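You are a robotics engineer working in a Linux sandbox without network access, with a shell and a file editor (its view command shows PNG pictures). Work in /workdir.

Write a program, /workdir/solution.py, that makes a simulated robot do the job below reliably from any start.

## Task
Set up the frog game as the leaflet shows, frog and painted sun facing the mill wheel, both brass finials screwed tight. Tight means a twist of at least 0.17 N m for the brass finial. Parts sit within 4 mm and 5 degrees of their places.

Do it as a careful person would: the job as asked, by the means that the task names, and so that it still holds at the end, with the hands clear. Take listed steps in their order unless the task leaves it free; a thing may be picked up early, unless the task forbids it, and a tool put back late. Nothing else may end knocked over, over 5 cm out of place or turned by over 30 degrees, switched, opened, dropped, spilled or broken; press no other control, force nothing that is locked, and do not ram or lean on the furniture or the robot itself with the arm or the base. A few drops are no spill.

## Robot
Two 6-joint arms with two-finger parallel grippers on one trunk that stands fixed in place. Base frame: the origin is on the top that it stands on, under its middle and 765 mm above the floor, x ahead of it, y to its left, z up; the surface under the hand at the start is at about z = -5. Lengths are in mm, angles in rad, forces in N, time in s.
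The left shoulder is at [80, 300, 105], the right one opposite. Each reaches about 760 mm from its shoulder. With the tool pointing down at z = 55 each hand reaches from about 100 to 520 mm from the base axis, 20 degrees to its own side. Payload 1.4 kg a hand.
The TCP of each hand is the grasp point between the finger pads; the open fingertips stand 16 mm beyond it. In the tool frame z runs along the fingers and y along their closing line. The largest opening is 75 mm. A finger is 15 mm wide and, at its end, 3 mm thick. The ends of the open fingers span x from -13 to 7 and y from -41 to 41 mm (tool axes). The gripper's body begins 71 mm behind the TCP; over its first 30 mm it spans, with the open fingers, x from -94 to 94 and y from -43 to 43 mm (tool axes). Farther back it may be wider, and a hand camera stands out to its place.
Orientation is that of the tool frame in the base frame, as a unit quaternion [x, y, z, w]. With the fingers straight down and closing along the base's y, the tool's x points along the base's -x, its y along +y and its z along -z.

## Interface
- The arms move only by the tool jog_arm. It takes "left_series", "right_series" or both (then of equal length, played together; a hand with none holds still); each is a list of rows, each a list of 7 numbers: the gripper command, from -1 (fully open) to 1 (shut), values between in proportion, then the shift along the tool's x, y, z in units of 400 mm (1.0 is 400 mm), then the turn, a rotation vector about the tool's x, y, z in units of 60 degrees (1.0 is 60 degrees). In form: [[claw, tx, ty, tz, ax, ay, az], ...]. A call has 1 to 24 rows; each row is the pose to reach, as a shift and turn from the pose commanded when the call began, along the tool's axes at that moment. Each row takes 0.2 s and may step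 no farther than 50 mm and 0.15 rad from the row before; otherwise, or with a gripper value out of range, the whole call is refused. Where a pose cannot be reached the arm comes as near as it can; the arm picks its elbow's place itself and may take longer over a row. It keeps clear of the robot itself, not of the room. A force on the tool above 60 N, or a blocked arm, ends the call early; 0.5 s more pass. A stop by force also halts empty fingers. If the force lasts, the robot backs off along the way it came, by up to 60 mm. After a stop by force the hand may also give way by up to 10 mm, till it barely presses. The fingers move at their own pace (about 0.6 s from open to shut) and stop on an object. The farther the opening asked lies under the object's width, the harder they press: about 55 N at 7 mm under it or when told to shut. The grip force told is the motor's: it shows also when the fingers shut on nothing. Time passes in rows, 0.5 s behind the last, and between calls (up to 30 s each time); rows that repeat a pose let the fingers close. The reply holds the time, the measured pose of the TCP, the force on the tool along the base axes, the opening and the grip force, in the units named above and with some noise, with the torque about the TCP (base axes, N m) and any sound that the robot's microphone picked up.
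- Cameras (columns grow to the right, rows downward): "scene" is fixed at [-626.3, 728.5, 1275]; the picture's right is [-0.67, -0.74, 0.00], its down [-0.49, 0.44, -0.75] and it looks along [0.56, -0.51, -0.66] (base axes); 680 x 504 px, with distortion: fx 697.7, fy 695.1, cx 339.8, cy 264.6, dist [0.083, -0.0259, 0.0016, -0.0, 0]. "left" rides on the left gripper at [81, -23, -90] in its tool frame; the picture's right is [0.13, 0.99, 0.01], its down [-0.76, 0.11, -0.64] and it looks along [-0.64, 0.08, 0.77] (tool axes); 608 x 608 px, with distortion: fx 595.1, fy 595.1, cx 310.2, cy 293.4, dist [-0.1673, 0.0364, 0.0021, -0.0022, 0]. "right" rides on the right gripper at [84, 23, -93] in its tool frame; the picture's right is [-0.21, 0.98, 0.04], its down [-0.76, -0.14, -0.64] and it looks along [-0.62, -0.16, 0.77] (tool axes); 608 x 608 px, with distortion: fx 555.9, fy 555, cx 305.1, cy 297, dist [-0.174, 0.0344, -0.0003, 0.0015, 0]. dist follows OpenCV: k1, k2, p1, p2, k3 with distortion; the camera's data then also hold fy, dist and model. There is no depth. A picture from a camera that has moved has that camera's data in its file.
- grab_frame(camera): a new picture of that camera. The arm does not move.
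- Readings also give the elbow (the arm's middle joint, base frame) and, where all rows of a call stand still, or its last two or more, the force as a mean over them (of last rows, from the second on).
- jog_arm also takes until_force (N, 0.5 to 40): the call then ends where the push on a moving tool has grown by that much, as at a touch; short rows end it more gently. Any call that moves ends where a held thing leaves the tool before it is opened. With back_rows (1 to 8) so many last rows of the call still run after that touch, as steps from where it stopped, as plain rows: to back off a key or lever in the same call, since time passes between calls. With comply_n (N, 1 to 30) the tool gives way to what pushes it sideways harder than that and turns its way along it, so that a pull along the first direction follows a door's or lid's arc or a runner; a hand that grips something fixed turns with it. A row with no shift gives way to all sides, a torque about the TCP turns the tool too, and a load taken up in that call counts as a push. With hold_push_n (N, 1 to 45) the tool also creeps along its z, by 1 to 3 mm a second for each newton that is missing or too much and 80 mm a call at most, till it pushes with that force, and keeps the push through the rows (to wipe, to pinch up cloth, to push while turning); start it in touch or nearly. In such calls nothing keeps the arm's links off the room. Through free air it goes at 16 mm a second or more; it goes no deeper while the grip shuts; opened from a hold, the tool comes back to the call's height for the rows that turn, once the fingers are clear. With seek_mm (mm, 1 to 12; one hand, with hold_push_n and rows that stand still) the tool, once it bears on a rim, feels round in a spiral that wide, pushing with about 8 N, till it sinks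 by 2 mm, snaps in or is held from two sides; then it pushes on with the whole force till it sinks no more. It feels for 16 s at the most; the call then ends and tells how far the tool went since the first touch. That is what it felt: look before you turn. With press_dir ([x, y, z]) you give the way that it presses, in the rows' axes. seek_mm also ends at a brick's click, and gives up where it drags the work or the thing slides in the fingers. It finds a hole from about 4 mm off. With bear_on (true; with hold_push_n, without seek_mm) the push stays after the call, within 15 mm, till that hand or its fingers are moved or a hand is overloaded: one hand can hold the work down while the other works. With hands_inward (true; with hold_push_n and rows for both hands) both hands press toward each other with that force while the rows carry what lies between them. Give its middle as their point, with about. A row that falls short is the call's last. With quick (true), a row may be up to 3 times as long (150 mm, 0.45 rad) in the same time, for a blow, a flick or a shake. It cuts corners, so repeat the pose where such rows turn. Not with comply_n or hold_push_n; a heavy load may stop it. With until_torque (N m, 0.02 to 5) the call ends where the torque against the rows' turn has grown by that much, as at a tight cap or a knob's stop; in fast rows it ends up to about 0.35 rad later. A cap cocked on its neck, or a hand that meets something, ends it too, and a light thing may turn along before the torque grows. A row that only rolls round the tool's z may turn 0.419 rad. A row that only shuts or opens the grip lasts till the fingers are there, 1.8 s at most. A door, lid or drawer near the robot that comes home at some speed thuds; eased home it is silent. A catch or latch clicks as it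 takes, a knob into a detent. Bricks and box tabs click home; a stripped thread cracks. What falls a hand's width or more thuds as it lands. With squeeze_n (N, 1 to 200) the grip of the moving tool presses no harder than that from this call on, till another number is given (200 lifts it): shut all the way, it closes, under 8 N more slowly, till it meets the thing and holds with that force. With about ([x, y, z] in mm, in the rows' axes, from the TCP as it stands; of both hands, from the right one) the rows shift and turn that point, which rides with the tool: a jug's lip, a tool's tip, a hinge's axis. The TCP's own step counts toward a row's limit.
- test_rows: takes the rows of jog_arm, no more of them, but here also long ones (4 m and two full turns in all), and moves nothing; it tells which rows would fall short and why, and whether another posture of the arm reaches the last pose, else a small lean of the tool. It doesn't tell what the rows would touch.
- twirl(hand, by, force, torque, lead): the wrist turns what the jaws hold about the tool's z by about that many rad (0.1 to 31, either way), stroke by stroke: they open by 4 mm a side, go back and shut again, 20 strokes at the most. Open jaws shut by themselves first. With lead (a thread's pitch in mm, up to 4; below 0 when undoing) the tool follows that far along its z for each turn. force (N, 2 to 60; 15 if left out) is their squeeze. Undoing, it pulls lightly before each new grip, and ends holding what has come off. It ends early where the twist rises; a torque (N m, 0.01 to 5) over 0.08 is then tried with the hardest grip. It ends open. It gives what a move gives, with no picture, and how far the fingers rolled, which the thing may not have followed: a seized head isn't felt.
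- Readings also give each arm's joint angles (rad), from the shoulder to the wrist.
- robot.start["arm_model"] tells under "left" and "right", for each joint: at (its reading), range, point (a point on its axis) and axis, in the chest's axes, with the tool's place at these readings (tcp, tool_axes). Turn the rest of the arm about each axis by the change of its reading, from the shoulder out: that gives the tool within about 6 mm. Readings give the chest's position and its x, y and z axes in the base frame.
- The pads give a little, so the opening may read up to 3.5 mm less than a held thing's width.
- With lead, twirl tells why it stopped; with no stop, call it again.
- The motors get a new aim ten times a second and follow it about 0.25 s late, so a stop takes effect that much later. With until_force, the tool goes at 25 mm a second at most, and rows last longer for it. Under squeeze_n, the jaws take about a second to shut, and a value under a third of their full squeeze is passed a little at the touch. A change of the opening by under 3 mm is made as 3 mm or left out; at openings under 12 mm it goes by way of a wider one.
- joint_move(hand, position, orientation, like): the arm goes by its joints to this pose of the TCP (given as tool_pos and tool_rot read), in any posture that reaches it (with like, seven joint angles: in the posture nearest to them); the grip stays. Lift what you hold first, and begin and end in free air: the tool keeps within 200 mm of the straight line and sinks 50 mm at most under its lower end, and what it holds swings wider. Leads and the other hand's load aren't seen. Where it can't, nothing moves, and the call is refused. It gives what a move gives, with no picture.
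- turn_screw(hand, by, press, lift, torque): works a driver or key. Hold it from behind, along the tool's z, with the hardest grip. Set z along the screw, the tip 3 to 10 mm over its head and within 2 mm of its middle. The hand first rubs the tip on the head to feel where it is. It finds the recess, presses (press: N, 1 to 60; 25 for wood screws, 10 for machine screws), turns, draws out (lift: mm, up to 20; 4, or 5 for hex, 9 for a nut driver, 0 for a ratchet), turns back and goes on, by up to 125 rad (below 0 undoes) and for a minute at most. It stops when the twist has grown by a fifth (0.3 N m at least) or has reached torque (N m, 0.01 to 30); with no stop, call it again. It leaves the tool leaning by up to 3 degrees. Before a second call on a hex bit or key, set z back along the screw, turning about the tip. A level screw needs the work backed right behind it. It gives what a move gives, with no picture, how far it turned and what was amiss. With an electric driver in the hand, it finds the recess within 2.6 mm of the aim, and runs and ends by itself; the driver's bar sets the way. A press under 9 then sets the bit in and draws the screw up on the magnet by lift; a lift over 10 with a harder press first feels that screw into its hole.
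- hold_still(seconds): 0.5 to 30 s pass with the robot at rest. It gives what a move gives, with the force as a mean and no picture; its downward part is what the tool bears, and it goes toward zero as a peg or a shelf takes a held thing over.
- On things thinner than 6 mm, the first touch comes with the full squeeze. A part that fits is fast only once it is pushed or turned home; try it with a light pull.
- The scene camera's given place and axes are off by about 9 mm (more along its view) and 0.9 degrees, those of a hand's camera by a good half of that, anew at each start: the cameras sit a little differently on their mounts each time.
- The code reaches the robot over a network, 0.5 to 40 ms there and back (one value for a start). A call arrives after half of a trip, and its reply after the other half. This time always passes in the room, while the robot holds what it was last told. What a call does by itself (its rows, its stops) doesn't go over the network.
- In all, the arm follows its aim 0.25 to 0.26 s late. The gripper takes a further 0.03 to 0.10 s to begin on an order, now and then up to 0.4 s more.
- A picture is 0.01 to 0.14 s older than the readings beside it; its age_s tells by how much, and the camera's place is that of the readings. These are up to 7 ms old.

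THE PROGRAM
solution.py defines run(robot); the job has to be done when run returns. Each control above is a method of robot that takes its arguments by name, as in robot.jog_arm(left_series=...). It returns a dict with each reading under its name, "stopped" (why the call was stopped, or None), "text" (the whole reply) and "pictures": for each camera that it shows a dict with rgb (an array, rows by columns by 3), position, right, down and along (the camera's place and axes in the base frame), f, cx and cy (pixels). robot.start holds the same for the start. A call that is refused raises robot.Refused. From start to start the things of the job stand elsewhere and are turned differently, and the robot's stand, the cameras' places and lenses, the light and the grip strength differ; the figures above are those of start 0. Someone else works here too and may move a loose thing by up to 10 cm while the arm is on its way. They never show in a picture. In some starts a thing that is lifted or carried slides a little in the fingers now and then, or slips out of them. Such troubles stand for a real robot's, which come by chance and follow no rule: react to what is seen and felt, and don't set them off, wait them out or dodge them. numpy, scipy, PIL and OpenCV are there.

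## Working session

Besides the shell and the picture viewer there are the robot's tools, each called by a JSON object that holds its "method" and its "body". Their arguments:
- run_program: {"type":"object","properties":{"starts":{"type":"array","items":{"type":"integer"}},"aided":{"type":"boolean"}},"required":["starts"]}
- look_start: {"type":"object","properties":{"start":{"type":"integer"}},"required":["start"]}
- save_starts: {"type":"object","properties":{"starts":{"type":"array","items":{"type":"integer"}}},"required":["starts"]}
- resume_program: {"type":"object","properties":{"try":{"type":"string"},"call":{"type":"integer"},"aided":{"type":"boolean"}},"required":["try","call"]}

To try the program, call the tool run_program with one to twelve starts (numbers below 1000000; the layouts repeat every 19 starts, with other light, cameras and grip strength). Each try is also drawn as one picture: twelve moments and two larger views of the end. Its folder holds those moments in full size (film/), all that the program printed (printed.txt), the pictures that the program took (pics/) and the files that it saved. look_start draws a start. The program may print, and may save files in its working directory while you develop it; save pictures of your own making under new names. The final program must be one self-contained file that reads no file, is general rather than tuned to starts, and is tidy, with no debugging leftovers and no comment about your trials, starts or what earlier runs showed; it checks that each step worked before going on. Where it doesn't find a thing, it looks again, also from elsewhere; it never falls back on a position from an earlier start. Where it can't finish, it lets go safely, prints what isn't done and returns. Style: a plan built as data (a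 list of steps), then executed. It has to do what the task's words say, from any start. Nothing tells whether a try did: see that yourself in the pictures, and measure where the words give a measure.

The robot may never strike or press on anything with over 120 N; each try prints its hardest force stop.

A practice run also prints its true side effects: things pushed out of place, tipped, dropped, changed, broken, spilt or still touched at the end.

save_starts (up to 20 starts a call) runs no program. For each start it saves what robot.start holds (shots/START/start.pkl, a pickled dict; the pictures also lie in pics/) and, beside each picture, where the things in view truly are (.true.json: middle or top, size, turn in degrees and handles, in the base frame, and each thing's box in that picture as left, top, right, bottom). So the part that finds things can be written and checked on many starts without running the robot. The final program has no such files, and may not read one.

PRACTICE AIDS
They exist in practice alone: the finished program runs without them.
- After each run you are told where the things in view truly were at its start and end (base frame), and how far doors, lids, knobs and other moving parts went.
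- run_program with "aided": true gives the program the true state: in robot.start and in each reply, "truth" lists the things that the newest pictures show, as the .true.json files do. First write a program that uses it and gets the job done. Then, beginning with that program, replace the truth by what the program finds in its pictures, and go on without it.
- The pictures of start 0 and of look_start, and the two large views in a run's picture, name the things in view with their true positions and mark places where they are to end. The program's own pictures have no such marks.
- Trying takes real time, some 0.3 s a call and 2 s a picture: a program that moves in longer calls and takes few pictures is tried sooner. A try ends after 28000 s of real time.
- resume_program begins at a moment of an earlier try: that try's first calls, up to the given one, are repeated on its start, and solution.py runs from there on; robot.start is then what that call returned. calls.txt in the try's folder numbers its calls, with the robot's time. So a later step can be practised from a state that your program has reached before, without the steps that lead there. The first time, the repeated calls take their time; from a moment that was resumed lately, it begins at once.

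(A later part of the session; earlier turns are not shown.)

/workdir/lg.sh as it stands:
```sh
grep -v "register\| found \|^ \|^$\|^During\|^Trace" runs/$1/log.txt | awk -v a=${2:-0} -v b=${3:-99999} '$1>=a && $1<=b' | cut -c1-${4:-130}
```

```bash
cd /workdir; cat src/g_scout.py src/i_job.py dev.py ex13.py
```

```text
# ---------------------------------------------------------------- moving and looking

STAND_BY = {"left": shift(150, 470, 260) @ tool_rot(1.1, 0.7), "right": shift(200, -290, 260) @ tool_rot(0.1, 0.7)}


class Scout:
    """Moves the arms about the room, and finds out with their cameras where things are."""

    def __init__(self, robot):
        self.robot = robot
        self.right, self.left = self.arms = Arm(robot, "right"), Arm(robot, "left")
        self.room = Room(self.arms)
        self.cabinet = None

    # ------------------------------------------------------------ moving

    def travel(self, arm, joints):
        arm.droop = np.zeros(6)
        for _ in range(3):
            path = self.room.route(arm, joints) or self.room.route(arm, joints, 7.0)
            if path is None:
                break
            arm.follow(path, 30.0 if arm.load else 45.0, 3)
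            if not arm.cut_short:
                return
        raise Trouble(f"the {arm.name} arm finds no way")

    def travel_to(self, arm, tool):
        joints, room = arm.solve(tool)
        if room < -0.01:
            raise Trouble(f"a place is out of the {arm.name} arm's reach")
        self.travel(arm, joints)

    def visit(self, arm, options, costs):
        """Goes to the cheapest of several rows of joints that the arm finds a way to."""
        for k in np.argsort(costs)[:6]:
            try:
                self.travel(arm, options[k])
                return k
            except Trouble:
                continue
        raise Trouble(f"the {arm.name} arm finds no place to look from")

    def stand_by(self, arm):
        if gap(arm.tool, STAND_BY[arm.name])[0] > 20:
            self.travel_to(arm, STAND_BY[arm.name])

    def draw_in(self, arm):
        """Brings the hand in toward its own shoulder, level, since something may hang over it; then raises it."""
        out = (arm.tool[:3, 3] - arm.base) * [1, 1, 0]
        arm.glide([shift(190 * unit(out) - out + 8 * Z) @ arm.tool], 25.0)
        self.stand_by(arm)

    # ------------------------------------------------------------ pictures

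    def picture(self, arm):
        view = arm.picture()
        view.screens += [(gripper_solid(round(other.width)), other.tool, 3.0) for other in self.arms if other is not arm]
        keep_view(view)
        return view

    def look(self, arm, point, distance, before=(), skip=(), steep=0.5):
        """Takes a picture of a point, from a side unlike those of the views `before`."""
        options, costs = [], []
        for farther in (1, 1.35, 1.8):
            joints, sides, hidden = self.room.vantages(arm, point, distance * farther, skip, steep)
            cost = 0.3 * effort(joints, arm.joints) + 5 * hidden + 1.2 * farther
            for view in before:
                cost += 3 * np.exp(-(np.linalg.norm(sides - unit(view.pose[:3, 3] - point), axis=1) / 0.7) ** 2)
            options.append(joints)
            costs.append(cost)
        self.visit(arm, np.vstack(options), np.concatenate(costs))
        return self.picture(arm)

    def survey(self, spots, distance, times=3.0):
        """Takes pictures till each of the spots has shown from several sides."""
        arm, room = self.right, self.room
        spots = room.random.permutation(spots) + 15 * Z
        arm.grip(OPEN_WIDTH)
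        options = np.vstack([room.vantages(arm, spot, distance, steep=0.6)[0][::3] for spot in spots[:45]])
        eyes, lens = arm.forward(options) @ arm.mount, self.picture(arm)
        sides = eyes[:, None, :3, 3] - spots
        uv = lens.pixels(-sides @ eyes[:, :3, :3])
        shown = lens.inside(uv, 40) & (sample(lens.open_map(), uv) > 0.95)
        shown &= (np.linalg.norm(sides, axis=2) < 1.4 * distance) & (unit(sides)[..., 2] > 0.5)
        sides, fresh, wanted, views = unit(sides), np.ones(shown.shape), np.full(len(spots), times), []
        while len(views) < 20:
            gains = (shown * fresh) @ wanted.clip(0) ** 1.5
            if gains.max() < min(8, len(spots) / 40):
                break
            k = self.visit(arm, options, 0.12 * effort(options, arm.joints) - np.log(gains + 1e-3))
            views.append(self.picture(arm))
            wanted -= shown[k] * fresh[k]
            fresh = np.where(shown[k], np.minimum(fresh, np.linalg.norm(sides - sides[k], axis=2) / 0.5), fresh)
        trace('survey', len(views), len(options), np.histogram(wanted, [-99, 0.5, 1.5, 2.5, 4])[0])
        return views

    # ------------------------------------------------------------ the cabinet

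    def register(self, view, rough=False):
        """Finds the cabinet in a view.  Gives whether it was found."""
        cabinet, eye = self.cabinet.pose, view.pose[:3, 3]
        seen = inv(view.pose) @ cabinet

        def bare(placed):
            points, shown = apply(placed, CABINET_EDGES[0]), np.ones(len(CABINET_EDGES[0]), bool)
            things = [(t.kind.solid, t.pose if t.seat is None else placed @ t.seat, 0) for t in self.room.things[1:]]
            for solid, pose, _ in view.screens + things:
                shown[shown] = ~solid.hides(apply(inv(pose), points[shown]), apply(inv(pose), eye), 1.5)
            return shown

        if rough:
            fits = [fit_cabinet(view, s, (10, 6, 4, 3, 2, 2), (30.0, 0.1), bare(view.pose @ s))
                    for s in guess_cabinet(view, seen) + [seen]]
        else:
            fits = [fit_cabinet(view, seen, reaches, (2.5, 0.5 * DEG), bare(cabinet))
                    for reaches in ((14, 9, 5, 3, 2, 2), (5, 3, 2))]
        seen, agree, shown = max(fits, key=lambda f: f[1])
        trace('    register', view.arm.name, rough, int(agree), shown, (inv(cabinet) @ view.pose @ seen)[:3, 3])
        if agree > (120 if rough else 50) and agree > (0.35 if rough else 0.5) * shown:
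            view.on_cabinet = inv(seen)
        return view.on_cabinet is not None

    def find_cabinet(self):
        """Looks over the table, first where the scene camera shows green, till the cabinet's top shows."""
        arm, level = self.right, CABINET_HEIGHT - 5
        hint = green_patch(View(self.robot.start["pictures"]["scene"]), level)
        ahead = [np.array([arm.base[0] + 360, arm.base[1] + aside, level]) for aside in (0, 150, -150, 300)]
        views = []
        for point in ahead if hint is None else [hint, hint] + ahead:
            views.append(self.look(arm, point, 380, views[-1:]))
            middle = green_patch(views[-1], level)
            self.cabinet = Thing(KINDS["cabinet"], shift(point if middle is None else middle))
            if self.register(views[-1], rough=True):
                seen = views[-1].pose @ inv(views[-1].on_cabinet)
                self.cabinet.pose = shift(*seen[:2, 3], level) @ turn(Z, heading(seen))
                self.room.things = [self.cabinet]
                return views[-1]
        raise Trouble("the cabinet is not to be seen")

    def views_of_cabinet(self, arm, count):
        """Pictures of the cabinet from postures as unlike each other as can be."""
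        middle, views = self.cabinet.pose[:3, 3], []
        options = np.vstack([self.room.vantages(arm, middle + [dx, dy, 0], far, [self.cabinet], 0.42)[0]
                             for dx, dy, far in ((0, 0, 230), (-30, 0, 330), (0, 40 * arm.side, 420))])
        for _ in range(count):
            apart = cdist(options, [v.joints for v in views]).min(1) if views else 0
            self.visit(arm, options, 0.35 * effort(options, arm.joints) - apart)
            views.append(self.picture(arm))
            self.register(views[-1], rough=True)
        sight_fingers(arm, views)
        self.stand_by(arm)
        return views

    def calibrate(self):
        """Finds the cabinet, and learns the arms' errors from many views of it."""
        room = self.room
        for arm in self.arms:
            self.draw_in(arm)
        for _ in range(3):
            room.keep_out(np.eye(4), UNSEEN_TABLE)
            views = [self.find_cabinet()]
            room.keep_out(shift(self.cabinet.pose[:3, 3]), UNSEEN_ROUND_CABINET)
            views += self.views_of_cabinet(self.left, 9) + self.views_of_cabinet(self.right, 14)
            calibrate(self.arms, views, self.cabinet)
            views = [view for view in views if self.register(view, rough=True)]
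            misses = calibrate(self.arms, views, self.cabinet)
            room.table = self.cabinet.pose[2, 3] - CABINET_HEIGHT
            trace('calibrated', len(views), np.median(misses), misses.max())
            if max(misses[0], misses[-1], 2 * np.median(misses)) < 3 and len(views) > 14:
                return
        raise Trouble("the views of the cabinet don't agree")

    def watch(self, arm, point, distance, before=(), steep=0.3):
        """Sets a hand to look at a point in the cabinet's frame, such that the cabinet is found in its view."""
        tried = list(before)
        for farther in (1, 1, 1.3, 1.5):
            view = self.look(arm, apply(self.cabinet.pose, point), distance * farther, tried, [self.cabinet], steep)
            if self.register(view) or self.register(view, rough=True):
                return view
            tried.append(view)
            point = 0.6 * point
        raise Trouble("the cabinet is not to be seen")

    def follow_cabinet(self):
        """Looks where the cabinet stands now, with all that is fitted to it."""
        self.stand_by(self.left)
        view = self.watch(self.right, -30 * X, 330, steep=0.7)
        seen = view.pose @ inv(view.on_cabinet)
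        trace('CABINET', gap(seen, self.cabinet.pose))
        if gap(seen, self.cabinet.pose)[0] > 2.5 or gap(seen, self.cabinet.pose)[1] > DEG:
            self.cabinet.pose = shift(*seen[:2, 3], self.cabinet.pose[2, 3]) @ turn(Z, heading(seen))
            for thing in self.room.things:
                if thing.seat is not None:
                    thing.pose = self.cabinet.pose @ thing.seat

    def anchor(self, view, mark=None):
        """Places a view's camera by the cabinet, or else by a thing on it.  Gives whether either showed."""
        if view.on_cabinet is not None or self.register(view):
            moved = self.cabinet.pose @ view.on_cabinet @ inv(view.pose)
        elif mark:
            fit = fit_solid([view], mark.kind.solid, mark.pose, lying_doubt(mark.kind, mark.pose, 2.5, 0.2),
                            self.room.screens(mark.middle, [mark]), (16, 11, 7, 4, 3, 2, 2), 0.05)
            trace('    mark', view.arm.name, fit.score, fit.shown, fit.pose[:3, 3] - mark.pose[:3, 3])
            if fit.weight < 0.45:
                return False
            moved = mark.pose @ inv(fit.pose)
        else:
            return False
        view.pose = moved @ view.pose
        view.screens[0] = (view.screens[0][0], moved @ view.screens[0][1], 1.0)
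        return True

    # ------------------------------------------------------------ the parts

    def take_stock(self):
        """Finds the things on the table, looking again if one is missing."""
        room, views = self.room, []
        for distance in (380, 330):
            views += self.survey(room.spots(), distance, 2.0)
            if Finder(room, views).find_fixtures():
                break
        unseen = [box for box, name in zip(UNSEEN_ROUND_CABINET[1:], ("rack", "leaflet")) if not room.of(name)]
        room.keep_out(self.cabinet.pose, UNSEEN_ROUND_CABINET[:1] + unseen)
        spots = room.spots(*[arg for board in room.of("board") for arg in (board.middle, 310)])
        for distance, least in ((310, 0.56), (260, 0.5)):
            views += self.survey(spots, distance)
            if Finder(room, views).find_parts(spots, least):
                break
        room.keep_out(self.cabinet.pose, BEHIND_CABINET + unseen)

    def seek(self, name, near):
        """Looks for a part in ever wider circles round a point."""
        self.stand_by(self.left)
        views = []
        for radius, distance, least in ((150, 280, 0.55), (330, 320, 0.52), (np.inf, 300, 0.46)):
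            spots = self.room.spots(near, radius)
            if len(spots):
                views += self.survey(spots, distance)
                thing = Finder(self.room, views).find_part(name, spots, least)
                if thing:
                    return thing
        raise Trouble(f"a {name} is not to be found")

    def examine(self, thing):
        """Finds a part's exact pose in close views from several sides."""
        kind, views = thing.kind, []
        self.stand_by(self.left)
        for _ in range(3):
            views.append(self.look(self.right, thing.middle, 150 + 1.2 * kind.solid.radius, views, [thing]))
            self.right.set_width(OPEN_WIDTH)
        screens = self.room.screens(thing.middle, [thing])
        if self.room.level(thing.middle) > self.room.table + 30:
            for view in views:
                self.anchor(view)
        poses = [about(thing.middle, turn(Z, k * 4 / kind.solid.radius)) @ thing.pose for k in range(-2, 3)]
        fits = [find_solid(views, kind.solid, poses, 8, lying_doubt(kind, thing.pose, 3, 4), screens, 0.7),
                fit_solid(views, kind.solid, thing.pose, lying_doubt(kind, thing.pose, 3, 4), screens, (12, 8, 5, 3, 2, 2), 0.7)]
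        fit = judged(max(fits, key=lambda f: f.weight), kind, views, screens)
        trace(' examine', kind.name, fit.weight, fit.shown, gap(fit.pose, thing.pose), np.abs(fit.slips).max())
        keep_fit(views, kind.name, fit)
        if fit.weight < 0.4:
            raise Lost(thing, "is not where it was")
        thing.pose = fit.pose


# ---------------------------------------------------------------- carrying it out

class Worker(Fitter):
    """Carries out steps, checks them and tries again where they fail."""

    home = None

    def loose(self, name):
        """A part of a kind that is not yet in its place."""
        things = [thing for thing in self.room.of(name) if thing.seat is None]
        if not things:
            return self.seek(name, self.right.base)
        return min(things, key=lambda t: np.linalg.norm(t.middle - self.right.base) - 10 * self.room.level(t.middle))

    def sits(self, thing, seat):
        """Whether the cameras, as they stand, show a part in a seat."""
        goal, views = self.cabinet.pose @ seat, [self.picture(arm) for arm in self.arms]
        thing.pose = goal
        views = [view for view in views if self.anchor(view)]
        fit = find_solid(views, thing.kind.solid, goal, 4, spread(1.0, 1.0), self.room.screens(thing.middle, [thing]))
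        thing.pose = fit.pose
        trace(' sits', ''.join(v.arm.name[0] for v in views), fit.weight, misfit(thing, goal), (inv(goal) @ fit.pose)[:3, 3], rotvec(inv(goal) @ fit.pose) / DEG)
        keep_fit(views, thing.kind.name, fit)
        return fit.weight > 0.45 and misfit(thing, goal) < 2

    def attempt(self, step, thing, shunned):
        """Takes a part one move nearer to its seat.  Gives whether it is seen to sit there."""
        arm, kind = self.right, thing.kind
        self.examine(thing)
        if step.way is not SCREW and misfit(thing, self.cabinet.pose @ step.seat) < 2.5:
            return True
        seats = [step.seat @ twin for twin in kind.twins]
        goals = np.array([self.cabinet.pose @ seat @ goal for goal in step.way.goals for seat in seats])
        move = self.room.next_move(arm, thing, goals, step.way.above or [kind.rise], shunned)
        trace(' move', move.goal, move.cost, move.pick.cost)
        shunned.append(thing.pose @ move.grip)
        self.home = thing.pose
        self.take(thing, move)
        shunned.pop()
        if move.goal is None:
            self.set_down(move.pose)
            return False
        mark(self, 'held')
        step.way.method(self, seats[move.goal % len(seats)])
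        return self.sits(thing, step.seat)

    def free_hand(self):
        """Puts what the hand still holds back where it was taken from."""
        if self.right.load:
            self.stand_by(self.left)
            self.set_down(self.home)

    def carry_out(self, step):
        thing, shunned, why = None, [], "it does not go in"
        for _ in range(8):
            try:
                self.free_hand()
                thing = thing or self.loose(step.part)
                if self.attempt(step, thing, shunned):
                    thing.seat, thing.pose = step.seat, self.cabinet.pose @ step.seat
                    return
            except Lost as lost:
                trace('LOST', lost)
                why = lost
                if self.right.load:
                    self.let_go(OPEN_WIDTH / 2)
                self.room.things.remove(lost.thing)
                thing = self.seek(step.part, lost.thing.middle)
            except Trouble as trouble:
                trace('TROUBLE', trouble)
                why = trouble
        raise Trouble(why)

    def park(self):
        for action in (self.free_hand, lambda: self.stand_by(self.left), lambda: self.stand_by(self.right)):
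            with contextlib.suppress(Trouble):
                action()


def run(robot):
    worker, to_do = Worker(robot), list(PLAN)
    try:
        worker.calibrate()
        worker.take_stock()
        while to_do:
            worker.carry_out(to_do[0])
            to_do.pop(0)
    except (Trouble, robot.Refused) as trouble:
        print(f"Stopped, as {trouble}.  Not done:", "; ".join(step.words for step in to_do))
    worker.park()

import pickle, time, sys, traceback
np.set_printoptions(precision=2, suppress=True, linewidth=200)
def undump(name):
    out,kw=pickle.load(open(name,'rb')); V=[]
    for d in out:
        v=View.__new__(View); v.__dict__.update(d); v.cache={}; v.arm=None; v.screens=[]; V.append(v)
    return V,kw
SEATS=[(s.part,s.seat) for s in PLAN]
LOG=sys.stdout; SPY=None; META=None
def trace(*a):
    def f(x):
        if isinstance(x,(float,np.floating)): return '%.2f'%x
        if isinstance(x,tuple): return '('+' '.join(map(f,x))+')'
        if isinstance(x,np.ndarray) and x.ndim==1: return '['+' '.join('%.1f'%y for y in x)+']'
        return str(x)
    LOG.write(('%d '%SPY.n if SPY else '')+' '.join(map(f,a))+'\n'); LOG.flush()
def slim(v):
    d={k:x for k,x in v.__dict__.items() if k not in('cache','arm','screens','rgb')}; d['hand']=v.arm.name; d['tools']=[s[1] for s in v.screens]; return d
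def keep(*a):
    if META: pickle.dump(a,META); META.flush()
def keep_view(v): v.n=SPY.n if SPY else 0; keep('view',v.n,slim(v))
def keep_fit(views,name,fit): keep('fit',SPY.n if SPY else 0,[slim(v) for v in views],name,fit.pose,fit.slips,fit.score,[(t.kind.name,t.pose) for t in W_[0].room.things] if W_ else [])
ARMKEYS=('held','burden','droop','offset','sag','play','stand','mount','told_mount','finger_mount','lash','claw','commanded')
W_=[]
def save_state(w,name):
    pickle.dump(dict(arms={a.name:{k:getattr(a,k) for k in ARMKEYS} for a in w.arms},things=[(t.kind.name,t.pose,t.seat) for t in w.room.things],zones=w.room.zones,table=w.room.table,home=w.home,
      loads={a.name:(w.room.things.index(a.load),a.held) for a in w.arms if a.load}),open(name,'wb'))
def mark(w,tag):
    if SPY: save_state(w,'s%d.pkl'%SPY.n); trace('##',tag)
def load_state(w,name):
    s=pickle.load(open(name,'rb'))
    for a in w.arms: a.__dict__.update(s['arms'][a.name]); a.motors=None; a.note(w.robot.start)
    w.room.things=[Thing(KINDS[n],p,q) for n,p,q in s['things']]; w.room.zones=s['zones']; w.room.table=s['table']; w.cabinet=w.room.of('cabinet')[0]; w.home=s.get('home')
    for a in w.arms:
        if a.name in s['loads']: i,h=s['loads'][a.name]; a.load,a.held=w.room.things[i],h
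class Spy:
    def __init__(s,robot): s.robot=robot; s.start=robot.start; s.Refused=robot.Refused; s.n=0
    def __getattr__(s,name):
        def call(**k):
            r=getattr(s.robot,name)(**k); s.n+=1
            odd=[l[:200] for l in r['text'].split('\n') if l.strip() and not l.startswith(('left','right','time_s','chest','truth','picture','Picture'))] if name!='grab_frame' else []
            if odd or r['stopped']: trace('!',str(r['stopped'])[:90],odd if not r['stopped'] else odd[1:])
            if name=='grab_frame' and 'truth' in r: keep('truth',s.n,[{k:t.get(k) for k in('name','centre','yaw','tilt','foot_top_z')} for t in r['truth']])
            return r
        return call
def run(robot):
    global LOG,SPY,META
    robot=SPY=Spy(robot); LOG=open('log.txt','w'); META=open('meta.pkl','wb')
    try: main(robot)
    except Exception: trace(traceback.format_exc()); print(traceback.format_exc()[-100:])
def resumed(robot,name):
    robot.start['pictures']=pickle.load(open('/workdir/shots/0/start.pkl','rb'))['pictures']
    w=Worker(robot); load_state(w,'/workdir/runs/'+name); W_.append(w)
    n=name.split('/s')[-1][:-4]; SPY.n=int(n) if n.isdigit() else 0
    return w
def fresh(robot):
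    w=Worker(robot); W_.append(w); w.calibrate(); w.take_stock(); return w
def steps(w,which):
    for k in which:
        mark(w,'step %d %s'%(k,PLAN[k].part)); w.carry_out(PLAN[k])
    mark(w,'end'); w.park()
def main(robot):
    steps(fresh(robot),range(13))
```

```bash
cd /workdir; cat src/e_room.py
```

```text
# ---------------------------------------------------------------- keeping clear

OFF_LIMITS = [[(-60, -55, -20), (55, 55, 900)], [(475, 175, -20), (900, 900, 230)], [(560, 90, -20), (900, 900, 230)],
              [(300, 345, -20), (900, 900, 600)], [(370, 290, -20), (900, 900, 600)], [(30, -410, -20), (130, -190, 8)]]
UNSEEN_TABLE = [[(-100, -900, -20), (900, -400, 90)], [(200, -400, -20), (900, 230, 90)],
                [(170, -200, -20), (900, 220, 155)], [(510, -900, -20), (900, 900, 290)]]
UNSEEN_ROUND_CABINET = [[(-600, -650, -60), (400, 650, 23)], [(-280, 110, -60), (120, 430, 98)],
                        [(130, -480, -60), (400, 60, 233)]]
BEHIND_CABINET = [[(150, 150, -60), (400, 450, 15)]]
APPROACH, TILE = 36.0, 40.0
DIRECT_LIMIT, STOP_COST = 3.0, 1.5
LOOKING = np.array([tool_rot(*angles) for angles in itertools.product(
    np.arange(-180, 180, 15) * DEG, np.arange(0, 71, 14) * DEG, np.arange(-110, 111, 22) * DEG)])


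@dataclass(eq=False)
class Thing:
    kind: Kind
    pose: np.ndarray
    seat: np.ndarray = None

    @property
    def middle(self):
        return apply(self.pose, self.kind.solid.middle)


@dataclass
class Pick:
    """A way to take a grip: the fingers come askew, so that the thing turns as they shut, and with room to spare."""
    skew: np.ndarray
    spare: int
    cost: float


@dataclass
class Move:
    """A grip on a thing, and the pose to bring it to: the goal of this number, or a stop if there is none."""
    grip: np.ndarray
    width: int
    pick: Pick
    pose: np.ndarray
    goal: int
    cost: float


PICKS = [Pick(np.eye(4), 12, 0), Pick(np.eye(4), 7, 0.5)] + sorted(
    (Pick(about(PAD * Z, turn([x, 0, z], 10 * DEG)), 14 + 3 * (abs(x) + abs(z)), 1.2 * (x * x + z * z) ** 0.6)
     for x in range(-2, 3) for z in range(-2, 3) if 0 < abs(x) + abs(z) < 4), key=lambda pick: pick.cost)


def box_distance(points, bounds):
    out = np.maximum(bounds[0] - points, points - bounds[1])
    return np.linalg.norm(out.clip(0), axis=-1) + out.max(-1).clip(None, 0)


def arm_balls(arm, joints, width, laden):
    """Centres and radii of balls that fill the hand with its load, and then the arm's links."""
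    shoulder, elbow, pitch, wrist, tool = arm.links(joints)
    camera = arm.mount[:3, 3]
    balls = [gripper_balls(width), [(*camera, 21)], [(*(u * camera + (1 - u) * np.array([-10, 0, -110])), 16)
                                                   for u in (0.3, 0.65)]]
    if laden and arm.load:
        balls.append(np.c_[apply(arm.held, arm.load.kind.balls[:, :3]), arm.load.kind.balls[:, 3]])
    chain = [(tool, np.vstack(balls)), (pitch, [(0, 0, 0, 42), (0, 0, 40, 40)]),
             (elbow, [(-60, 0, z, 40) for z in range(0, 241, 48)]),
             (shoulder, [(0, 0, z, 48) for z in range(104, 265, 53)])]
    centres = [np.asarray(b)[:, :3] @ np.swapaxes(f[..., :3, :3], -1, -2) + f[..., None, :3, 3] for f, b in chain]
    return np.concatenate(centres, -2).astype(np.float32), np.concatenate([np.asarray(b)[:, 3] for _, b in chain])


class Room:
    """What is known to stand on the table."""

    FAR = 40.0

    def __init__(self, arms):
        self.arms = arms
        self.things = []
        self.keep_out(np.eye(4), UNSEEN_TABLE)
        self.table = 0.0
        self.random = np.random.default_rng(0)

    def keep_out(self, pose, boxes):
        """Sets the zones that the arms stay out of, beside those that are always off limits."""
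        self.zones = [(np.eye(4), np.array(b)) for b in OFF_LIMITS] + [(pose, np.array(b)) for b in boxes]

    def of(self, name):
        return [t for t in self.things if t.kind.name == name]

    def screens(self, point, skip=()):
        """The things that may hide something at a point."""
        return [(t.kind.solid, t.pose, 0.7) for t in self.things
                if t not in skip and np.linalg.norm(t.middle - point) < 60 + 2.5 * t.kind.solid.radius]

    def level(self, points):
        """The height of whatever bears a thing that lies at each of the points."""
        points = np.asarray(points)
        height = np.full(points.shape[:-1], self.table)
        for thing in self.things:
            if thing.kind.name in BEARERS:
                over = (np.abs(apply(inv(thing.pose), points)[..., :2]) < thing.kind.bounds[0, 1, :2]).all(-1)
                height = np.where(over, np.maximum(height, thing.pose[2, 3]), height)
        return height

    def bare(self, eye, points):
        """Whether the points show from an eye past the big things."""
        return ~np.any([t.kind.solid.hides(apply(inv(t.pose), points), apply(inv(t.pose), eye))
                        for t in self.things if np.ptp(t.kind.solid.corners[:, 2]) > 60 < t.kind.solid.radius], 0)

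    def spots(self, centre=(0, 0), radius=np.inf, step=TILE):
        """A grid of places on the table, within the right arm's reach, where a part could lie."""
        cabinet = self.of("cabinet")[0].pose
        grid = block(np.arange(-420, 200, step), np.arange(-540, 500, step), [0])
        spots = apply(cabinet, grid[box_distance(grid, np.array(BEHIND_CABINET[0])) > 20])
        far = np.linalg.norm(spots[:, :2] - self.arms[0].base[:2], axis=1)
        spots = spots[(far > 110) & (far < 660) & (spots[:, 0] > -60) & (np.hypot(*(spots[:, :2] - centre[:2]).T) < radius)]
        return np.c_[spots[:, :2], self.level(spots)]

    def boxes(self, skip=()):
        held = [arm.load for arm in self.arms]
        return [(t.pose, b) for t in self.things if t not in skip and t not in held for b in t.kind.bounds]

    def distance(self, points, radii, boxes):
        """How far balls stay from the boxes, up to FAR."""
        flat, reach = points.reshape(-1, 3), np.broadcast_to(radii, points.shape[:-1]).ravel()
        apart = np.full(len(flat), self.FAR, np.float32)
        low, high = flat.T - (reach + self.FAR), flat.T + (reach + self.FAR)
        least, most = low.min(1), high.max(1)
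        for pose, bounds in boxes:
            corners = apply(pose, block(*bounds.T))
            a, b = corners.min(0), corners.max(0)
            if (a < most).all() and (b > least).all():
                near = np.flatnonzero(low[2] < b[2])
                for k in (0, 1):
                    near = near[(low[k, near] < b[k]) & (high[k, near] > a[k])]
                apart[near] = np.minimum(apart[near], box_distance(apply(inv(pose), flat[near]), bounds) - reach[near])
        return apart.reshape(points.shape[:-1])

    def clearance(self, arm, joints, width=None, skip=()):
        """The least distance of the arm from everything else, for each row of joints.

        With a width, it is that of the empty hand opened so far, with the other arm out of the way.
        """
        joints = np.reshape(joints, (-1, 6))
        if not len(joints):
            return np.zeros(0)
        points, radii = arm_balls(arm, joints, round(width or arm.width), width is None)
        bulk = radii > 15
        apart = np.minimum(self.distance(points, radii, self.boxes(skip)), points[..., 2] - radii - self.table)
        apart[:, radii > 0] = apart[:, radii > 0].clip(None, self.distance(points[:, radii > 0], radii[radii > 0], self.zones))
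        apart -= 4 * bulk
        hand = slice(0, len(radii) - 12)
        column = np.hypot(*(points[:, hand, :2] - arm.base[:2]).T).T - 62
        apart[:, hand] = np.minimum(apart[:, hand], np.maximum(column, points[:, hand, 2] - 160) - radii[hand])
        least = apart.min(1)
        front = np.flatnonzero(bulk[hand])[-3:]
        own = np.linalg.norm(points[:, front, None] - points[:, None, -8:], axis=-1) - radii[front, None] - radii[-8:]
        least = np.minimum(least, own.min((1, 2)) + 10)
        for other in self.arms:
            if other is not arm and width is None:
                centres, sizes = arm_balls(other, other.joints, round(other.width), True)
                centres, sizes = np.vstack([centres, other.base]), np.r_[sizes, 70]
                near = (np.linalg.norm(centres[:, None] - points[:, 0], axis=-1) < 420).any(0)
                between_arms = cdist(points[near].reshape(-1, 3), centres) - sizes
                least[near] = np.minimum(least[near], (between_arms.min(1).reshape(-1, len(radii)) - radii).min(1) - 45)
        return least

    def route(self, arm, goal, margin=18.0):
        """Joint angles that lead to `goal` with room to spare, or None."""
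        start = arm.joints
        ends = self.clearance(arm, [start, goal])
        end_points = arm.forward(np.array([start, goal]))[:, :3, 3]

        def free(a, b):
            way = np.linspace(a, b, int(effort(a, b) / 0.035) + 2)
            from_ends = np.linalg.norm(arm.forward(way)[:, None, :3, 3] - end_points, axis=-1)
            needed = np.minimum(margin, (np.minimum(ends, margin) - 1.5 + 0.15 * from_ends).min(1))
            return (self.clearance(arm, way) >= needed).all()

        def raised(joints):
            lifts = [arm.solve(shift(0, 0, up) @ arm.forward(joints)) for up in (40, 90)]
            return [q for q, room in lifts if room > 0.02] + [
                np.clip(joints + tilt, *(arm.range.T + arm.offset + [[0.03], [-0.03]]))
                for tilt in ([0, -0.15, 0, 0, 0, 0], [0, -0.35, 0, 0, 0, 0], [0, -0.3, -0.2, 0, 0, 0],
                             [0, -0.6, 0, 0, 0, 0], [0, -0.4, 0.3, -0.3, 0, 0])]

        if free(start, goal):
            return [goal]
        around = (start + goal) / 2 + self.random.normal(size=(150, 6)) * [0.4, 0.35, 0.35, 0.4, 0.3, 0.5] - [0, 0.3, 0, 0, 0, 0]
        around = around[arm.solve(arm.forward(around))[1] > 0.05]
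        nodes = np.vstack([raised(start), raised(goal), around])
        nodes = np.vstack([start, nodes[self.clearance(arm, nodes) > margin][:60], goal])
        lengths, checked = effort(nodes[:, None], nodes) + 0.15, {}
        lengths[0, -1] = np.inf
        for _ in range(250):
            total, before = dijkstra(lengths, indices=0, return_predecessors=True)
            if not np.isfinite(total[-1]):
                break
            path = [len(nodes) - 1]
            while path[0]:
                path.insert(0, before[path[0]])
            for leg in zip(path, path[1:]):
                if leg not in checked:
                    checked[leg] = free(*nodes[list(leg)])
                if not checked[leg]:
                    lengths[leg] = np.inf
                    break
            else:
                return list(nodes[path[1:]])
        return None

    def in_sight(self, arm, eyes, point, skip=()):
        """For each eye, the share of a small ball round `point` that things and the other arm leave in view."""
        spots = point + 8 * np.vstack([np.eye(3), -np.eye(3)[:2]])[:, None]
        lines = spots + np.linspace(0.25, 1, 18)[:, None, None, None] ** 2 * (eyes - spots)
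        apart = self.distance(lines, 0.0, self.boxes(skip))
        for other in self.arms:
            if other is not arm:
                centres, sizes = arm_balls(other, other.joints, round(other.width), False)
                apart = np.minimum(apart, (cdist(lines.reshape(-1, 3), centres) - sizes).min(1).reshape(apart.shape))
        return (apart.min(0) > 1).mean(0)

    def vantages(self, arm, point, distance, skip=(), steep=0.5):
        """Joints from which the hand's camera sees `point` just beyond the fingertips, the sides
        from which it then looks, and the share that is hidden."""
        rots = LOOKING.copy()
        sight = arm.mount[:3, 3] + distance * unit(np.array([0, 0, 50]) - arm.mount[:3, 3])
        rots[:, :3, 3] = point - rots[:, :3, :3] @ sight
        joints, room = arm.solve(rots)
        eyes = (rots @ arm.mount)[:, :3, 3]
        good = np.flatnonzero((room > 0.08) & (joints[:, 1] > -0.5) & (unit(eyes - point)[:, 2] > steep))
        good = good[::len(good) // 150 + 1]
        good = good[self.clearance(arm, joints[good]) > 22]
        hidden = 1 - self.in_sight(arm, eyes[good], point, skip) if len(good) else np.zeros(0)
        return joints[good], unit(eyes[good] - point), hidden

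    # ------------------------------------------------------------ grips

    def hand_costs(self, arm, thing, tools, opening, wanted):
        """The cost of bringing the hand through several poses (the first axis); infinite where it can't be done."""
        costs, opening = np.full(wanted.shape, np.inf), np.broadcast_to(opening, wanted.shape)[wanted]
        joints, room = arm.solve(np.array(tools)[:, wanted])
        room = room.min(0)
        own = np.where(room > 0.04, 0.06 / room.clip(0.02), np.inf)
        for width, stage in itertools.product(np.unique(opening), joints):
            left = np.isfinite(own) & (opening == width)
            clear = self.clearance(arm, stage[left], min(width, OPEN_WIDTH), [thing])
            own[left] += np.where(clear > -2, 0.7 / (1 + clear.clip(0)) ** 1.3 - 1.5 * clear.clip(None, 0), np.inf)
        costs[wanted] = own
        return costs

    def grip_costs(self, arm, thing, poses, above, wanted=True, pick=PICKS[0]):
        """The cost of each grip on a thing at each of some poses.

        The hand must be able to come and go along its fingers, and to hold the thing at the poses `above` that one.
        """
        kind, poses = thing.kind, np.reshape(poses, (-1, 1, 4, 4))
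        tools = poses @ kind.grips @ pick.skew
        stages = [tools @ shift(0, 0, -back) for back in (0, APPROACH / 2, APPROACH)]
        stages += [shift(0, 0, a) @ tools if np.isscalar(a) else poses @ a @ kind.grips for a in above]
        return self.hand_costs(arm, thing, stages, kind.widths + pick.spare, wanted & (tools[..., 2, 2] < -0.1))

    def pick_costs(self, arm, thing, shunned):
        """The cost of each grip on a thing where it lies, and the best way to take that grip."""
        kind, costs = thing.kind, []
        for pick in PICKS:
            wanted = np.min(costs, 0) > pick.cost + 0.3 if costs else True
            costs.append(self.grip_costs(arm, thing, thing.pose, [kind.rise], wanted, pick)[0] + pick.cost)
            for k in np.flatnonzero(np.isfinite(costs[-1])):
                if not kind.admits(kind.grips[k] @ pick.skew, min(kind.widths[k] + pick.spare, OPEN_WIDTH) - 3):
                    costs[-1][k] = np.inf
        unlucky = sum(2 * np.exp(-(np.linalg.norm(rotvec(inv(tool) @ thing.pose @ kind.grips), axis=1) / 0.3) ** 2)
                      for tool in shunned)
        return np.min(costs, 0) + kind.costs + unlucky, np.argmin(costs, 0)

    def free_spots(self, arm, thing):
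        """A few places in easy reach where a thing can be set down for a new grip."""
        cabinet, radius = self.of("cabinet")[0].pose, thing.kind.solid.radius
        spots = self.spots(step=20.0)
        spots = spots[(np.abs(apply(inv(cabinet), spots)[:, 1]) < 400) & (spots[:, 2] < self.table + 30)]
        flat = np.ptp(self.level(spots[:, None] + lathe((radius, 0), sides=12)), axis=1) < 1
        upright = [(pose, b) for pose, b in self.boxes([thing]) if apply(pose, block(*b.T))[:, 2].max() > self.table + 12]
        clear = self.distance(spots + 10 * Z, radius, self.zones + upright)
        costs = np.abs(np.linalg.norm(spots[:, :2] - arm.base[:2], axis=1) - 290) / 5 - clear.clip(None, 30)
        chosen = []
        for k in np.argsort(costs):
            if clear[k] > 3 and flat[k] and all(np.linalg.norm(spots[k] - s) > 90 for s in chosen):
                chosen.append(spots[k])
        return chosen[:4]

    def next_move(self, arm, thing, goals, above, shunned=()):
        """The grip to take now, and the pose to bring the thing to: a goal, or a stop for a new grip."""
        kind = thing.kind
        now, picks = self.pick_costs(arm, thing, shunned)
        if not np.isfinite(now).any():
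            raise Trouble(f"the {kind.name} can't be gripped where it is")
        last = self.grip_costs(arm, thing, goals, above) + 4 * np.abs(goals[:, 2, 1:2])
        poses, total = goals, now + last
        if total.min() > DIRECT_LIMIT and kind.solid.radius < 60:
            ups = [(rest @ twin, (rest @ twin)[2, :3]) for rest in kind.rests[:kind.stable] for twin in kind.twins]
            same = max(ups, key=lambda u: u[1] @ thing.pose[2, :3])[0]
            rests = [kind.rests[0]] + [same] * int(same[2, :3] @ kind.rests[0][2, :3] < 0.99)
            stops = np.reshape([shift(spot) @ turn(Z, yaw * DEG) @ rest for spot in self.free_spots(arm, thing)
                                for yaw in range(0, 360, 20) for rest in rests], (-1, 4, 4))
            costs = self.grip_costs(arm, thing, stops, [20])
            onward = STOP_COST + (costs + last.min(0) + kind.costs).min(1)
            further = STOP_COST + (costs + (costs + onward[:, None]).min(0, initial=np.inf) + kind.costs).min(1)
            poses = np.concatenate([goals, stops])
            total = np.vstack([total, now + costs + np.minimum(onward, further)[:, None]])
        if not np.isfinite(total.min()):
            raise Trouble(f"no grip brings the {kind.name} to its place")
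        pose, grip = np.unravel_index(total.argmin(), total.shape)
        return Move(kind.grips[grip], kind.widths[grip], PICKS[picks[grip]], poses[pose],
                    pose if pose < len(goals) else None, total.min())


def effort(a, b):
    return np.linalg.norm((a - b) * [1, 1, 0.8, 0.6, 0.5, 0.4], axis=-1)
```

```bash
cd /workdir; sh lg.sh 035_start0 560 700 170; tail -22 runs/035_start0/log.txt | cut -c1-150
```

```text
569  examine bridge 0.75 815.72 (1.77 0.02) 5.36
569  move 1 1.48 0
573  take bridge 58 0.82 289.31 [1.1 -1.0 -0.1]
574   shut 69.90 [-1.5 1.7 -7.5]
577 TROUBLE the fingers missed the bridge
584  examine bridge 0.76 790.78 (1.06 0.02) 3.87
584  move 1 2.18 0
588  take bridge 58 0.79 307.56 [-0.1 0.3 -0.1]
590   shut 57.10 [-1.0 0.3 -1.5]
591   lift 0 0 [-0.8 -0.9 20.4]
592   weight 0.54 56.80
592 ## held
602    locate ll 0.72 159 [-2.0 -0.3 0.5] [-0.0 1.0 0.7] 0.02
607    locate l 0.58 108 [-0.0 0.2 -0.1] [-0.0 -0.0 -0.0] 0.02
607    locate l 0.60 101 [1.2 -1.1 -2.2] [-0.4 -1.0 -0.3] 0.00
607   hover [1.3 -0.6 -1.7] [0.3 -0.9 0.4]
611    locate l 0.53 104 [0.3 -0.4 0.1] [0.0 0.1 -0.0] 0.02
611    locate l 0.57 104 [0.5 -1.0 -1.5] [0.6 0.2 -0.4] 0.00
611   hover [0.8 -1.3 -0.7] [-0.5 0.2 -0.4]
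614    locate l 0.60 101 [-0.3 0.2 -0.2] [0.0 -0.0 0.0] 0.01
614    locate l 0.64 94 [-0.8 1.9 -0.6] [-1.0 1.4 0.3] 0.00
614   hover [-1.6 2.6 -0.4] [0.6 1.1 0.8]
617    locate l 0.55 104 [0.1 0.1 -0.1] [-0.0 -0.1 -0.0] 0.01
617    locate l 0.58 96 [8.2 -7.0 -0.7] [-1.4 -11.3 -0.7] 0.00
617   hover [10.1 -7.3 -0.5] [0.7 -11.4 1.7]
617 Traceback (most recent call last):
    self.hover(shift(0, 0, 6) @ mouth, tip, mark)
    ~~~~~~~~~~^^^^^^^^^^^^^^^^^^^^^^^^^^^^^^^^^^^
  File "solution.py", line 2011, in hover
    arm.settle(self.holding(pose), apply(arm.held, tip), 0.7, 3)
    ~~~~~~~~~~^^^^^^^^^^^^^^^^^^^^^^^^^^^^^^^^^^^^^^^^^^^^^^^^^^
  File "solution.py", line 994, in settle
    self.shake(goal)
    ~~~~~~~~~~^^^^^^
  File "solution.py", line 975, in shake
    self.send(list(self.commands(self.solve(goal)[0], 0, size * WIGGLE, push)))
    ~~~~~~~~~^^^^^^^^^^^^^^^^^^^^^^^^^^^^^^^^^^^^^^^^^^^^^^^^^^^^^^^^^^^^^^^^^^
  File "solution.py", line 933, in send
    reply = self.robot.jog_arm(**{self.name + "_series": rows}, **options)
  File "solution.py", line 2337, in call
    r=getattr(s.robot,name)(**k); s.n+=1
           ~~~~~~~~~~~~^^
Refused: row 1 steps farther than a row can; nothing moved
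```

```bash
cd /workdir; cat mv.py; sh lg.sh 035_start10 590 700 150 | head -50; grep -n "def weight" -A8 src/b_solid.py; grep -n "^def \|^class " src/b_solid.py src/b_cam.py
```

```text
from mfit import *
@functools.cache
def files(t):
    F=sorted(glob.glob(f'/workdir/runs/{t}/pics/*.png'),key=lambda f:int(f.split('/')[-1].split('_')[0])); F=[f for f in F if '/000_' not in f]
    return dict(zip([r[1] for r in records(t) if r[0]=='view'],F))
@functools.cache
def records(t):
    f=open(f'/workdir/runs/{t}/meta.pkl','rb'); out=[]
    while True:
        try: out.append(pickle.load(f))
        except Exception: return out
def view_of(t,d):
    v=View.__new__(View); v.__dict__.update(d); v.cache={}; v.arm=type('A',(),dict(name=d['hand']))
    v.rgb=cv2.imread(files(t)[d['n']])[...,::-1].copy()
    v.screens=[(gripper_solid(round(d['width']) if k==0 else 30),T,1.0+2*k) for k,T in enumerate(d['tools'])]; return v
def views_of(t,a,b): return [view_of(t,r[2]) for r in records(t) if r[0]=='view' and a<=r[1]<=b]
def state_of(t,n):
    w=Worker(Fake(0)); load_state(w,f'/workdir/runs/{t}/s{n}.pkl')
    for a in w.arms: a.motors=a.motor_joints(a.solve(STAND_BY[a.name])[0],0)
    return w
if __name__=='__main__':
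    t=sys.argv[1]; size=int(sys.argv[2]); ims=[]; RR=records(t)
    for n in sys.argv[3:]:
        if n[0]=='v': ims+=[upright(v,size) for v in views_of(t,*[int(x) for x in (n[1:].split('-')*2)[:2]])]; continue
        _,_,D,name,pose,slips,score,things=[r for r in RR if r[0]=='fit' and r[1]==int(n)][-1]; S=KINDS[name].solid
        ims+=[draw(view_of(t,d),S,pose,S.radius*1.3+8,size,sl) for d,sl in zip(D,slips)]
    sheet(ims,min(len(ims),1500//size))
591    locate l 0.91 487 [-0.2 -0.1 0.4] [-0.0 -0.1 0.0] 0.02
591   hover [-0.0 0.1 0.4] [-0.0 -0.3 0.2]
595   dip [0.3 0.5 -6.6]
599   lowered 1 [-0.0 -0.2 -0.0] [-0.2 -0.7 0.2]
604  sits l 0.83 0.61 [0.1 -0.5 0.2] [-0.1 -0.1 0.4]
604 ## step 7 post
615  examine post 0.89 1412.34 (1.20 0.02) 0.65
615  move 0 0.67 0
620  take post 26 0.90 459.98 [-0.1 0.7 -0.0]
622   shut 25.50 [-0.1 0.8 -0.1]
623   lift 0 0 [-1.8 -0.6 34.3]
624   weight 0.58 25.50
624 ## held
632    locate ll 0.76 939 [-0.6 -1.6 -0.1] [1.8 0.6 -0.2] 0.07
638    locate l 0.48 485 [-0.8 1.0 -0.2] [0.1 0.0 -0.0] 0.01
638    locate l 0.44 485 [-7.2 0.5 1.9] [0.6 10.8 1.2] 0.00
638   hover [-13.3 1.3 2.0] [1.1 10.7 -0.9]
638 Traceback (most recent call last):
139:    def weight(self):
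140-        """The score, marked down where little of the outline showed."""
141-        return self.score * self.shown / (self.shown + 40)
142-
143-
144-def fit_solid(views, solid, pose, doubt, screens=(), reaches=(8, 5, 3, 2, 2), wobble=0.6, start=None):
145-    """Refines a pose on the edges in several views.
146-
147-    `doubt` is a 6 x 6 matrix whose columns are the twists by which `pose` may be off, and
src/b_solid.py:5:def block(x, y, z):
src/b_solid.py:9:def tiers(*levels):
src/b_solid.py:14:def lathe(*levels, sides=24):
src/b_solid.py:20:def egg(centre, radii, pitch=0.0):
src/b_solid.py:25:def slab(outline, low, high):
src/b_solid.py:30:def mirrored(piece, axis):
src/b_solid.py:34:class Solid:
src/b_solid.py:105:def edge_profiles(view, uv, normal, offsets):
src/b_solid.py:113:def shown_edges(view, solid, pose, screens):
src/b_solid.py:131:class Fit:
src/b_solid.py:144:def fit_solid(views, solid, pose, doubt, screens=(), reaches=(8, 5, 3, 2, 2), wobble=0.6, start=None):
src/b_solid.py:186:def sweep(view, maps, scale, solid, poses, shifts):
src/b_solid.py:198:def find_solid(views, solid, poses, span, doubt, screens=(), wobble=0.15):
src/b_cam.py:7:class View:
src/b_cam.py:105:def sample(image, uv, border=cv2.BORDER_REPLICATE):
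src/b_cam.py:111:def slants(normal):
src/b_cam.py:115:def match(maps, uv, normal, moves):
src/b_cam.py:124:def pixel_normals(view, local, along, outward):
src/b_cam.py:133:def pose_jacobian(view, local, normal):
src/b_cam.py:140:def peak(strength, offsets, weight):
src/b_cam.py:158:def cabinet_edges():
src/b_cam.py:189:def fit_cabinet(view, seen, reaches, doubt, bare):
src/b_cam.py:219:def green_patch(view, level):
src/b_cam.py:228:def guess_cabinet(view, seen, span=230):
```

```bash
cd /workdir; sed -n '/^class Fit/,$p' src/b_solid.py
```

```text
class Fit:
    pose: np.ndarray
    score: float
    shown: float
    info: np.ndarray = None
    slips: np.ndarray = None

    @property
    def weight(self):
        """The score, marked down where little of the outline showed."""
        return self.score * self.shown / (self.shown + 40)


def fit_solid(views, solid, pose, doubt, screens=(), reaches=(8, 5, 3, 2, 2), wobble=0.6, start=None):
    """Refines a pose on the edges in several views.

    `doubt` is a 6 x 6 matrix whose columns are the twists by which `pose` may be off, and
    each view may be off sideways by `wobble` mm.  The score is the share of the outline
    that the pictures bear out; `shown` is the outline's length in all views.
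    """
    count = len(views)
    free, slips = np.zeros(6), np.zeros((count, 2))
    if start is not None:
        step = inv(pose) @ start
        free = np.linalg.lstsq(doubt, np.r_[step[:3, 3], rotvec(step)], rcond=1e-6)[0]
    scales = [wobble * v.focal[0] / np.linalg.norm(v.pose[:3, 3] - pose[:3, 3]) for v in views]
    for reach in reaches:
        placed, rows = pose @ twist(doubt @ free), []
        offsets = np.arange(-np.ceil(reach / 0.7) - 1, np.ceil(reach / 0.7) + 1.1) * 0.7
        for k, view in enumerate(views):
            index, uv, normal, weight = shown_edges(view, solid, placed, [*screens, *view.screens])
            if len(index) < 4:
                continue
            strength = edge_profiles(view, uv + scales[k] * slips[k], normal, offsets)
            found, height, _ = peak(strength, offsets, np.exp(-0.9 * (offsets / reach) ** 2) / np.sqrt(strength + 0.02))
            seen = inv(view.pose) @ placed
            grad = pose_jacobian(view, apply(seen, solid.points[index]), normal)[:, :3] @ seen[:3, :3]
            jac = np.zeros((len(index), 6 + 2 * count))
            jac[:, :6] = np.c_[grad, np.cross(solid.points[index], grad)] @ doubt
            jac[:, 6 + 2 * k:8 + 2 * k] = scales[k] * normal
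            rows.append((jac, found, weight, np.clip((height - view.grain) / (2 * view.grain), 0, 1)))
        if not rows:
            return Fit(placed, 0.0, 0.0, np.eye(6), slips)
        jac, found, weight, trust = (np.concatenate(r) for r in zip(*rows))
        now, step = np.r_[free, slips.ravel()], np.zeros(6 + 2 * count)
        for _ in range(4):
            pull = weight * trust / (1 + (3 * (jac @ step - found) / reach) ** 2) / reach
            info = (jac.T * pull) @ jac + np.eye(len(now))
            step = np.linalg.solve(info, (jac.T * pull) @ found - now)
        free, slips = free + step[:6], slips + step[6:].reshape(-1, 2)
    agree = trust * np.exp(-0.5 * ((jac @ step - found) / 0.9) ** 2)
    return Fit(pose @ twist(doubt @ free), (weight * agree).sum() / weight.sum(), weight.sum(), info[:6, :6],
               slips * np.array(scales)[:, None])


def sweep(view, maps, scale, solid, poses, shifts):
    """How much a view speaks for each of several poses of a solid, each shifted in several ways."""
    seen = inv(view.pose) @ poses
    sides = np.rint(8 * unit(inv(seen)[:, :3, 3] - solid.middle)).astype(int)
    index = np.array([solid.sketch(tuple(side)) for side in sides.tolist()])
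    turned = np.swapaxes(seen[:, :3, :3], 1, 2)
    local = solid.points[index] @ turned + seen[:, None, :3, 3]
    middle = local.mean((0, 1))
    moves = view.pixels(middle + shifts @ view.pose[:3, :3]) - view.pixels(middle)
    return match(maps, view.pixels(local) / scale, np.cross(local, solid.along[index] @ turned), moves / scale)


def find_solid(views, solid, poses, span, doubt, screens=(), wobble=0.15):
    """Like fit_solid, for a solid that may lie as far as `span` mm off any of several poses, along each axis."""
    poses, scale = np.reshape(poses, (-1, 4, 4)), int(span / 4) + 1
    shifts = block(*[np.linspace(-span, span, 2 * min(int(2 * span), 8) + 1)] * 3)
    total = -0.02 * (shifts ** 2).sum(1) / span ** 2 + np.zeros((len(poses), 1))
    for view in views:
        total += sweep(view, view.edge_maps(scale, view.open_map()), scale, solid, poses, shifts)
    starts = [shift(shifts[total[k].argmax()]) @ poses[k] for k in np.argsort(-total.max(1))[:4]]
    reaches = (4 * scale, 3 * scale, 3, 2, 2)
    return max((fit_solid(views, solid, start, doubt, screens, reaches, wobble) for start in starts), key=lambda f: f.weight)
```

```bash
cd /workdir; python3 mv.py 035_start10 370 632 638 v637-638; cp v/a.png v/b.png; python3 mv.py 035_start0 370 602 614 v616-617
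```

```text
(no output)
```

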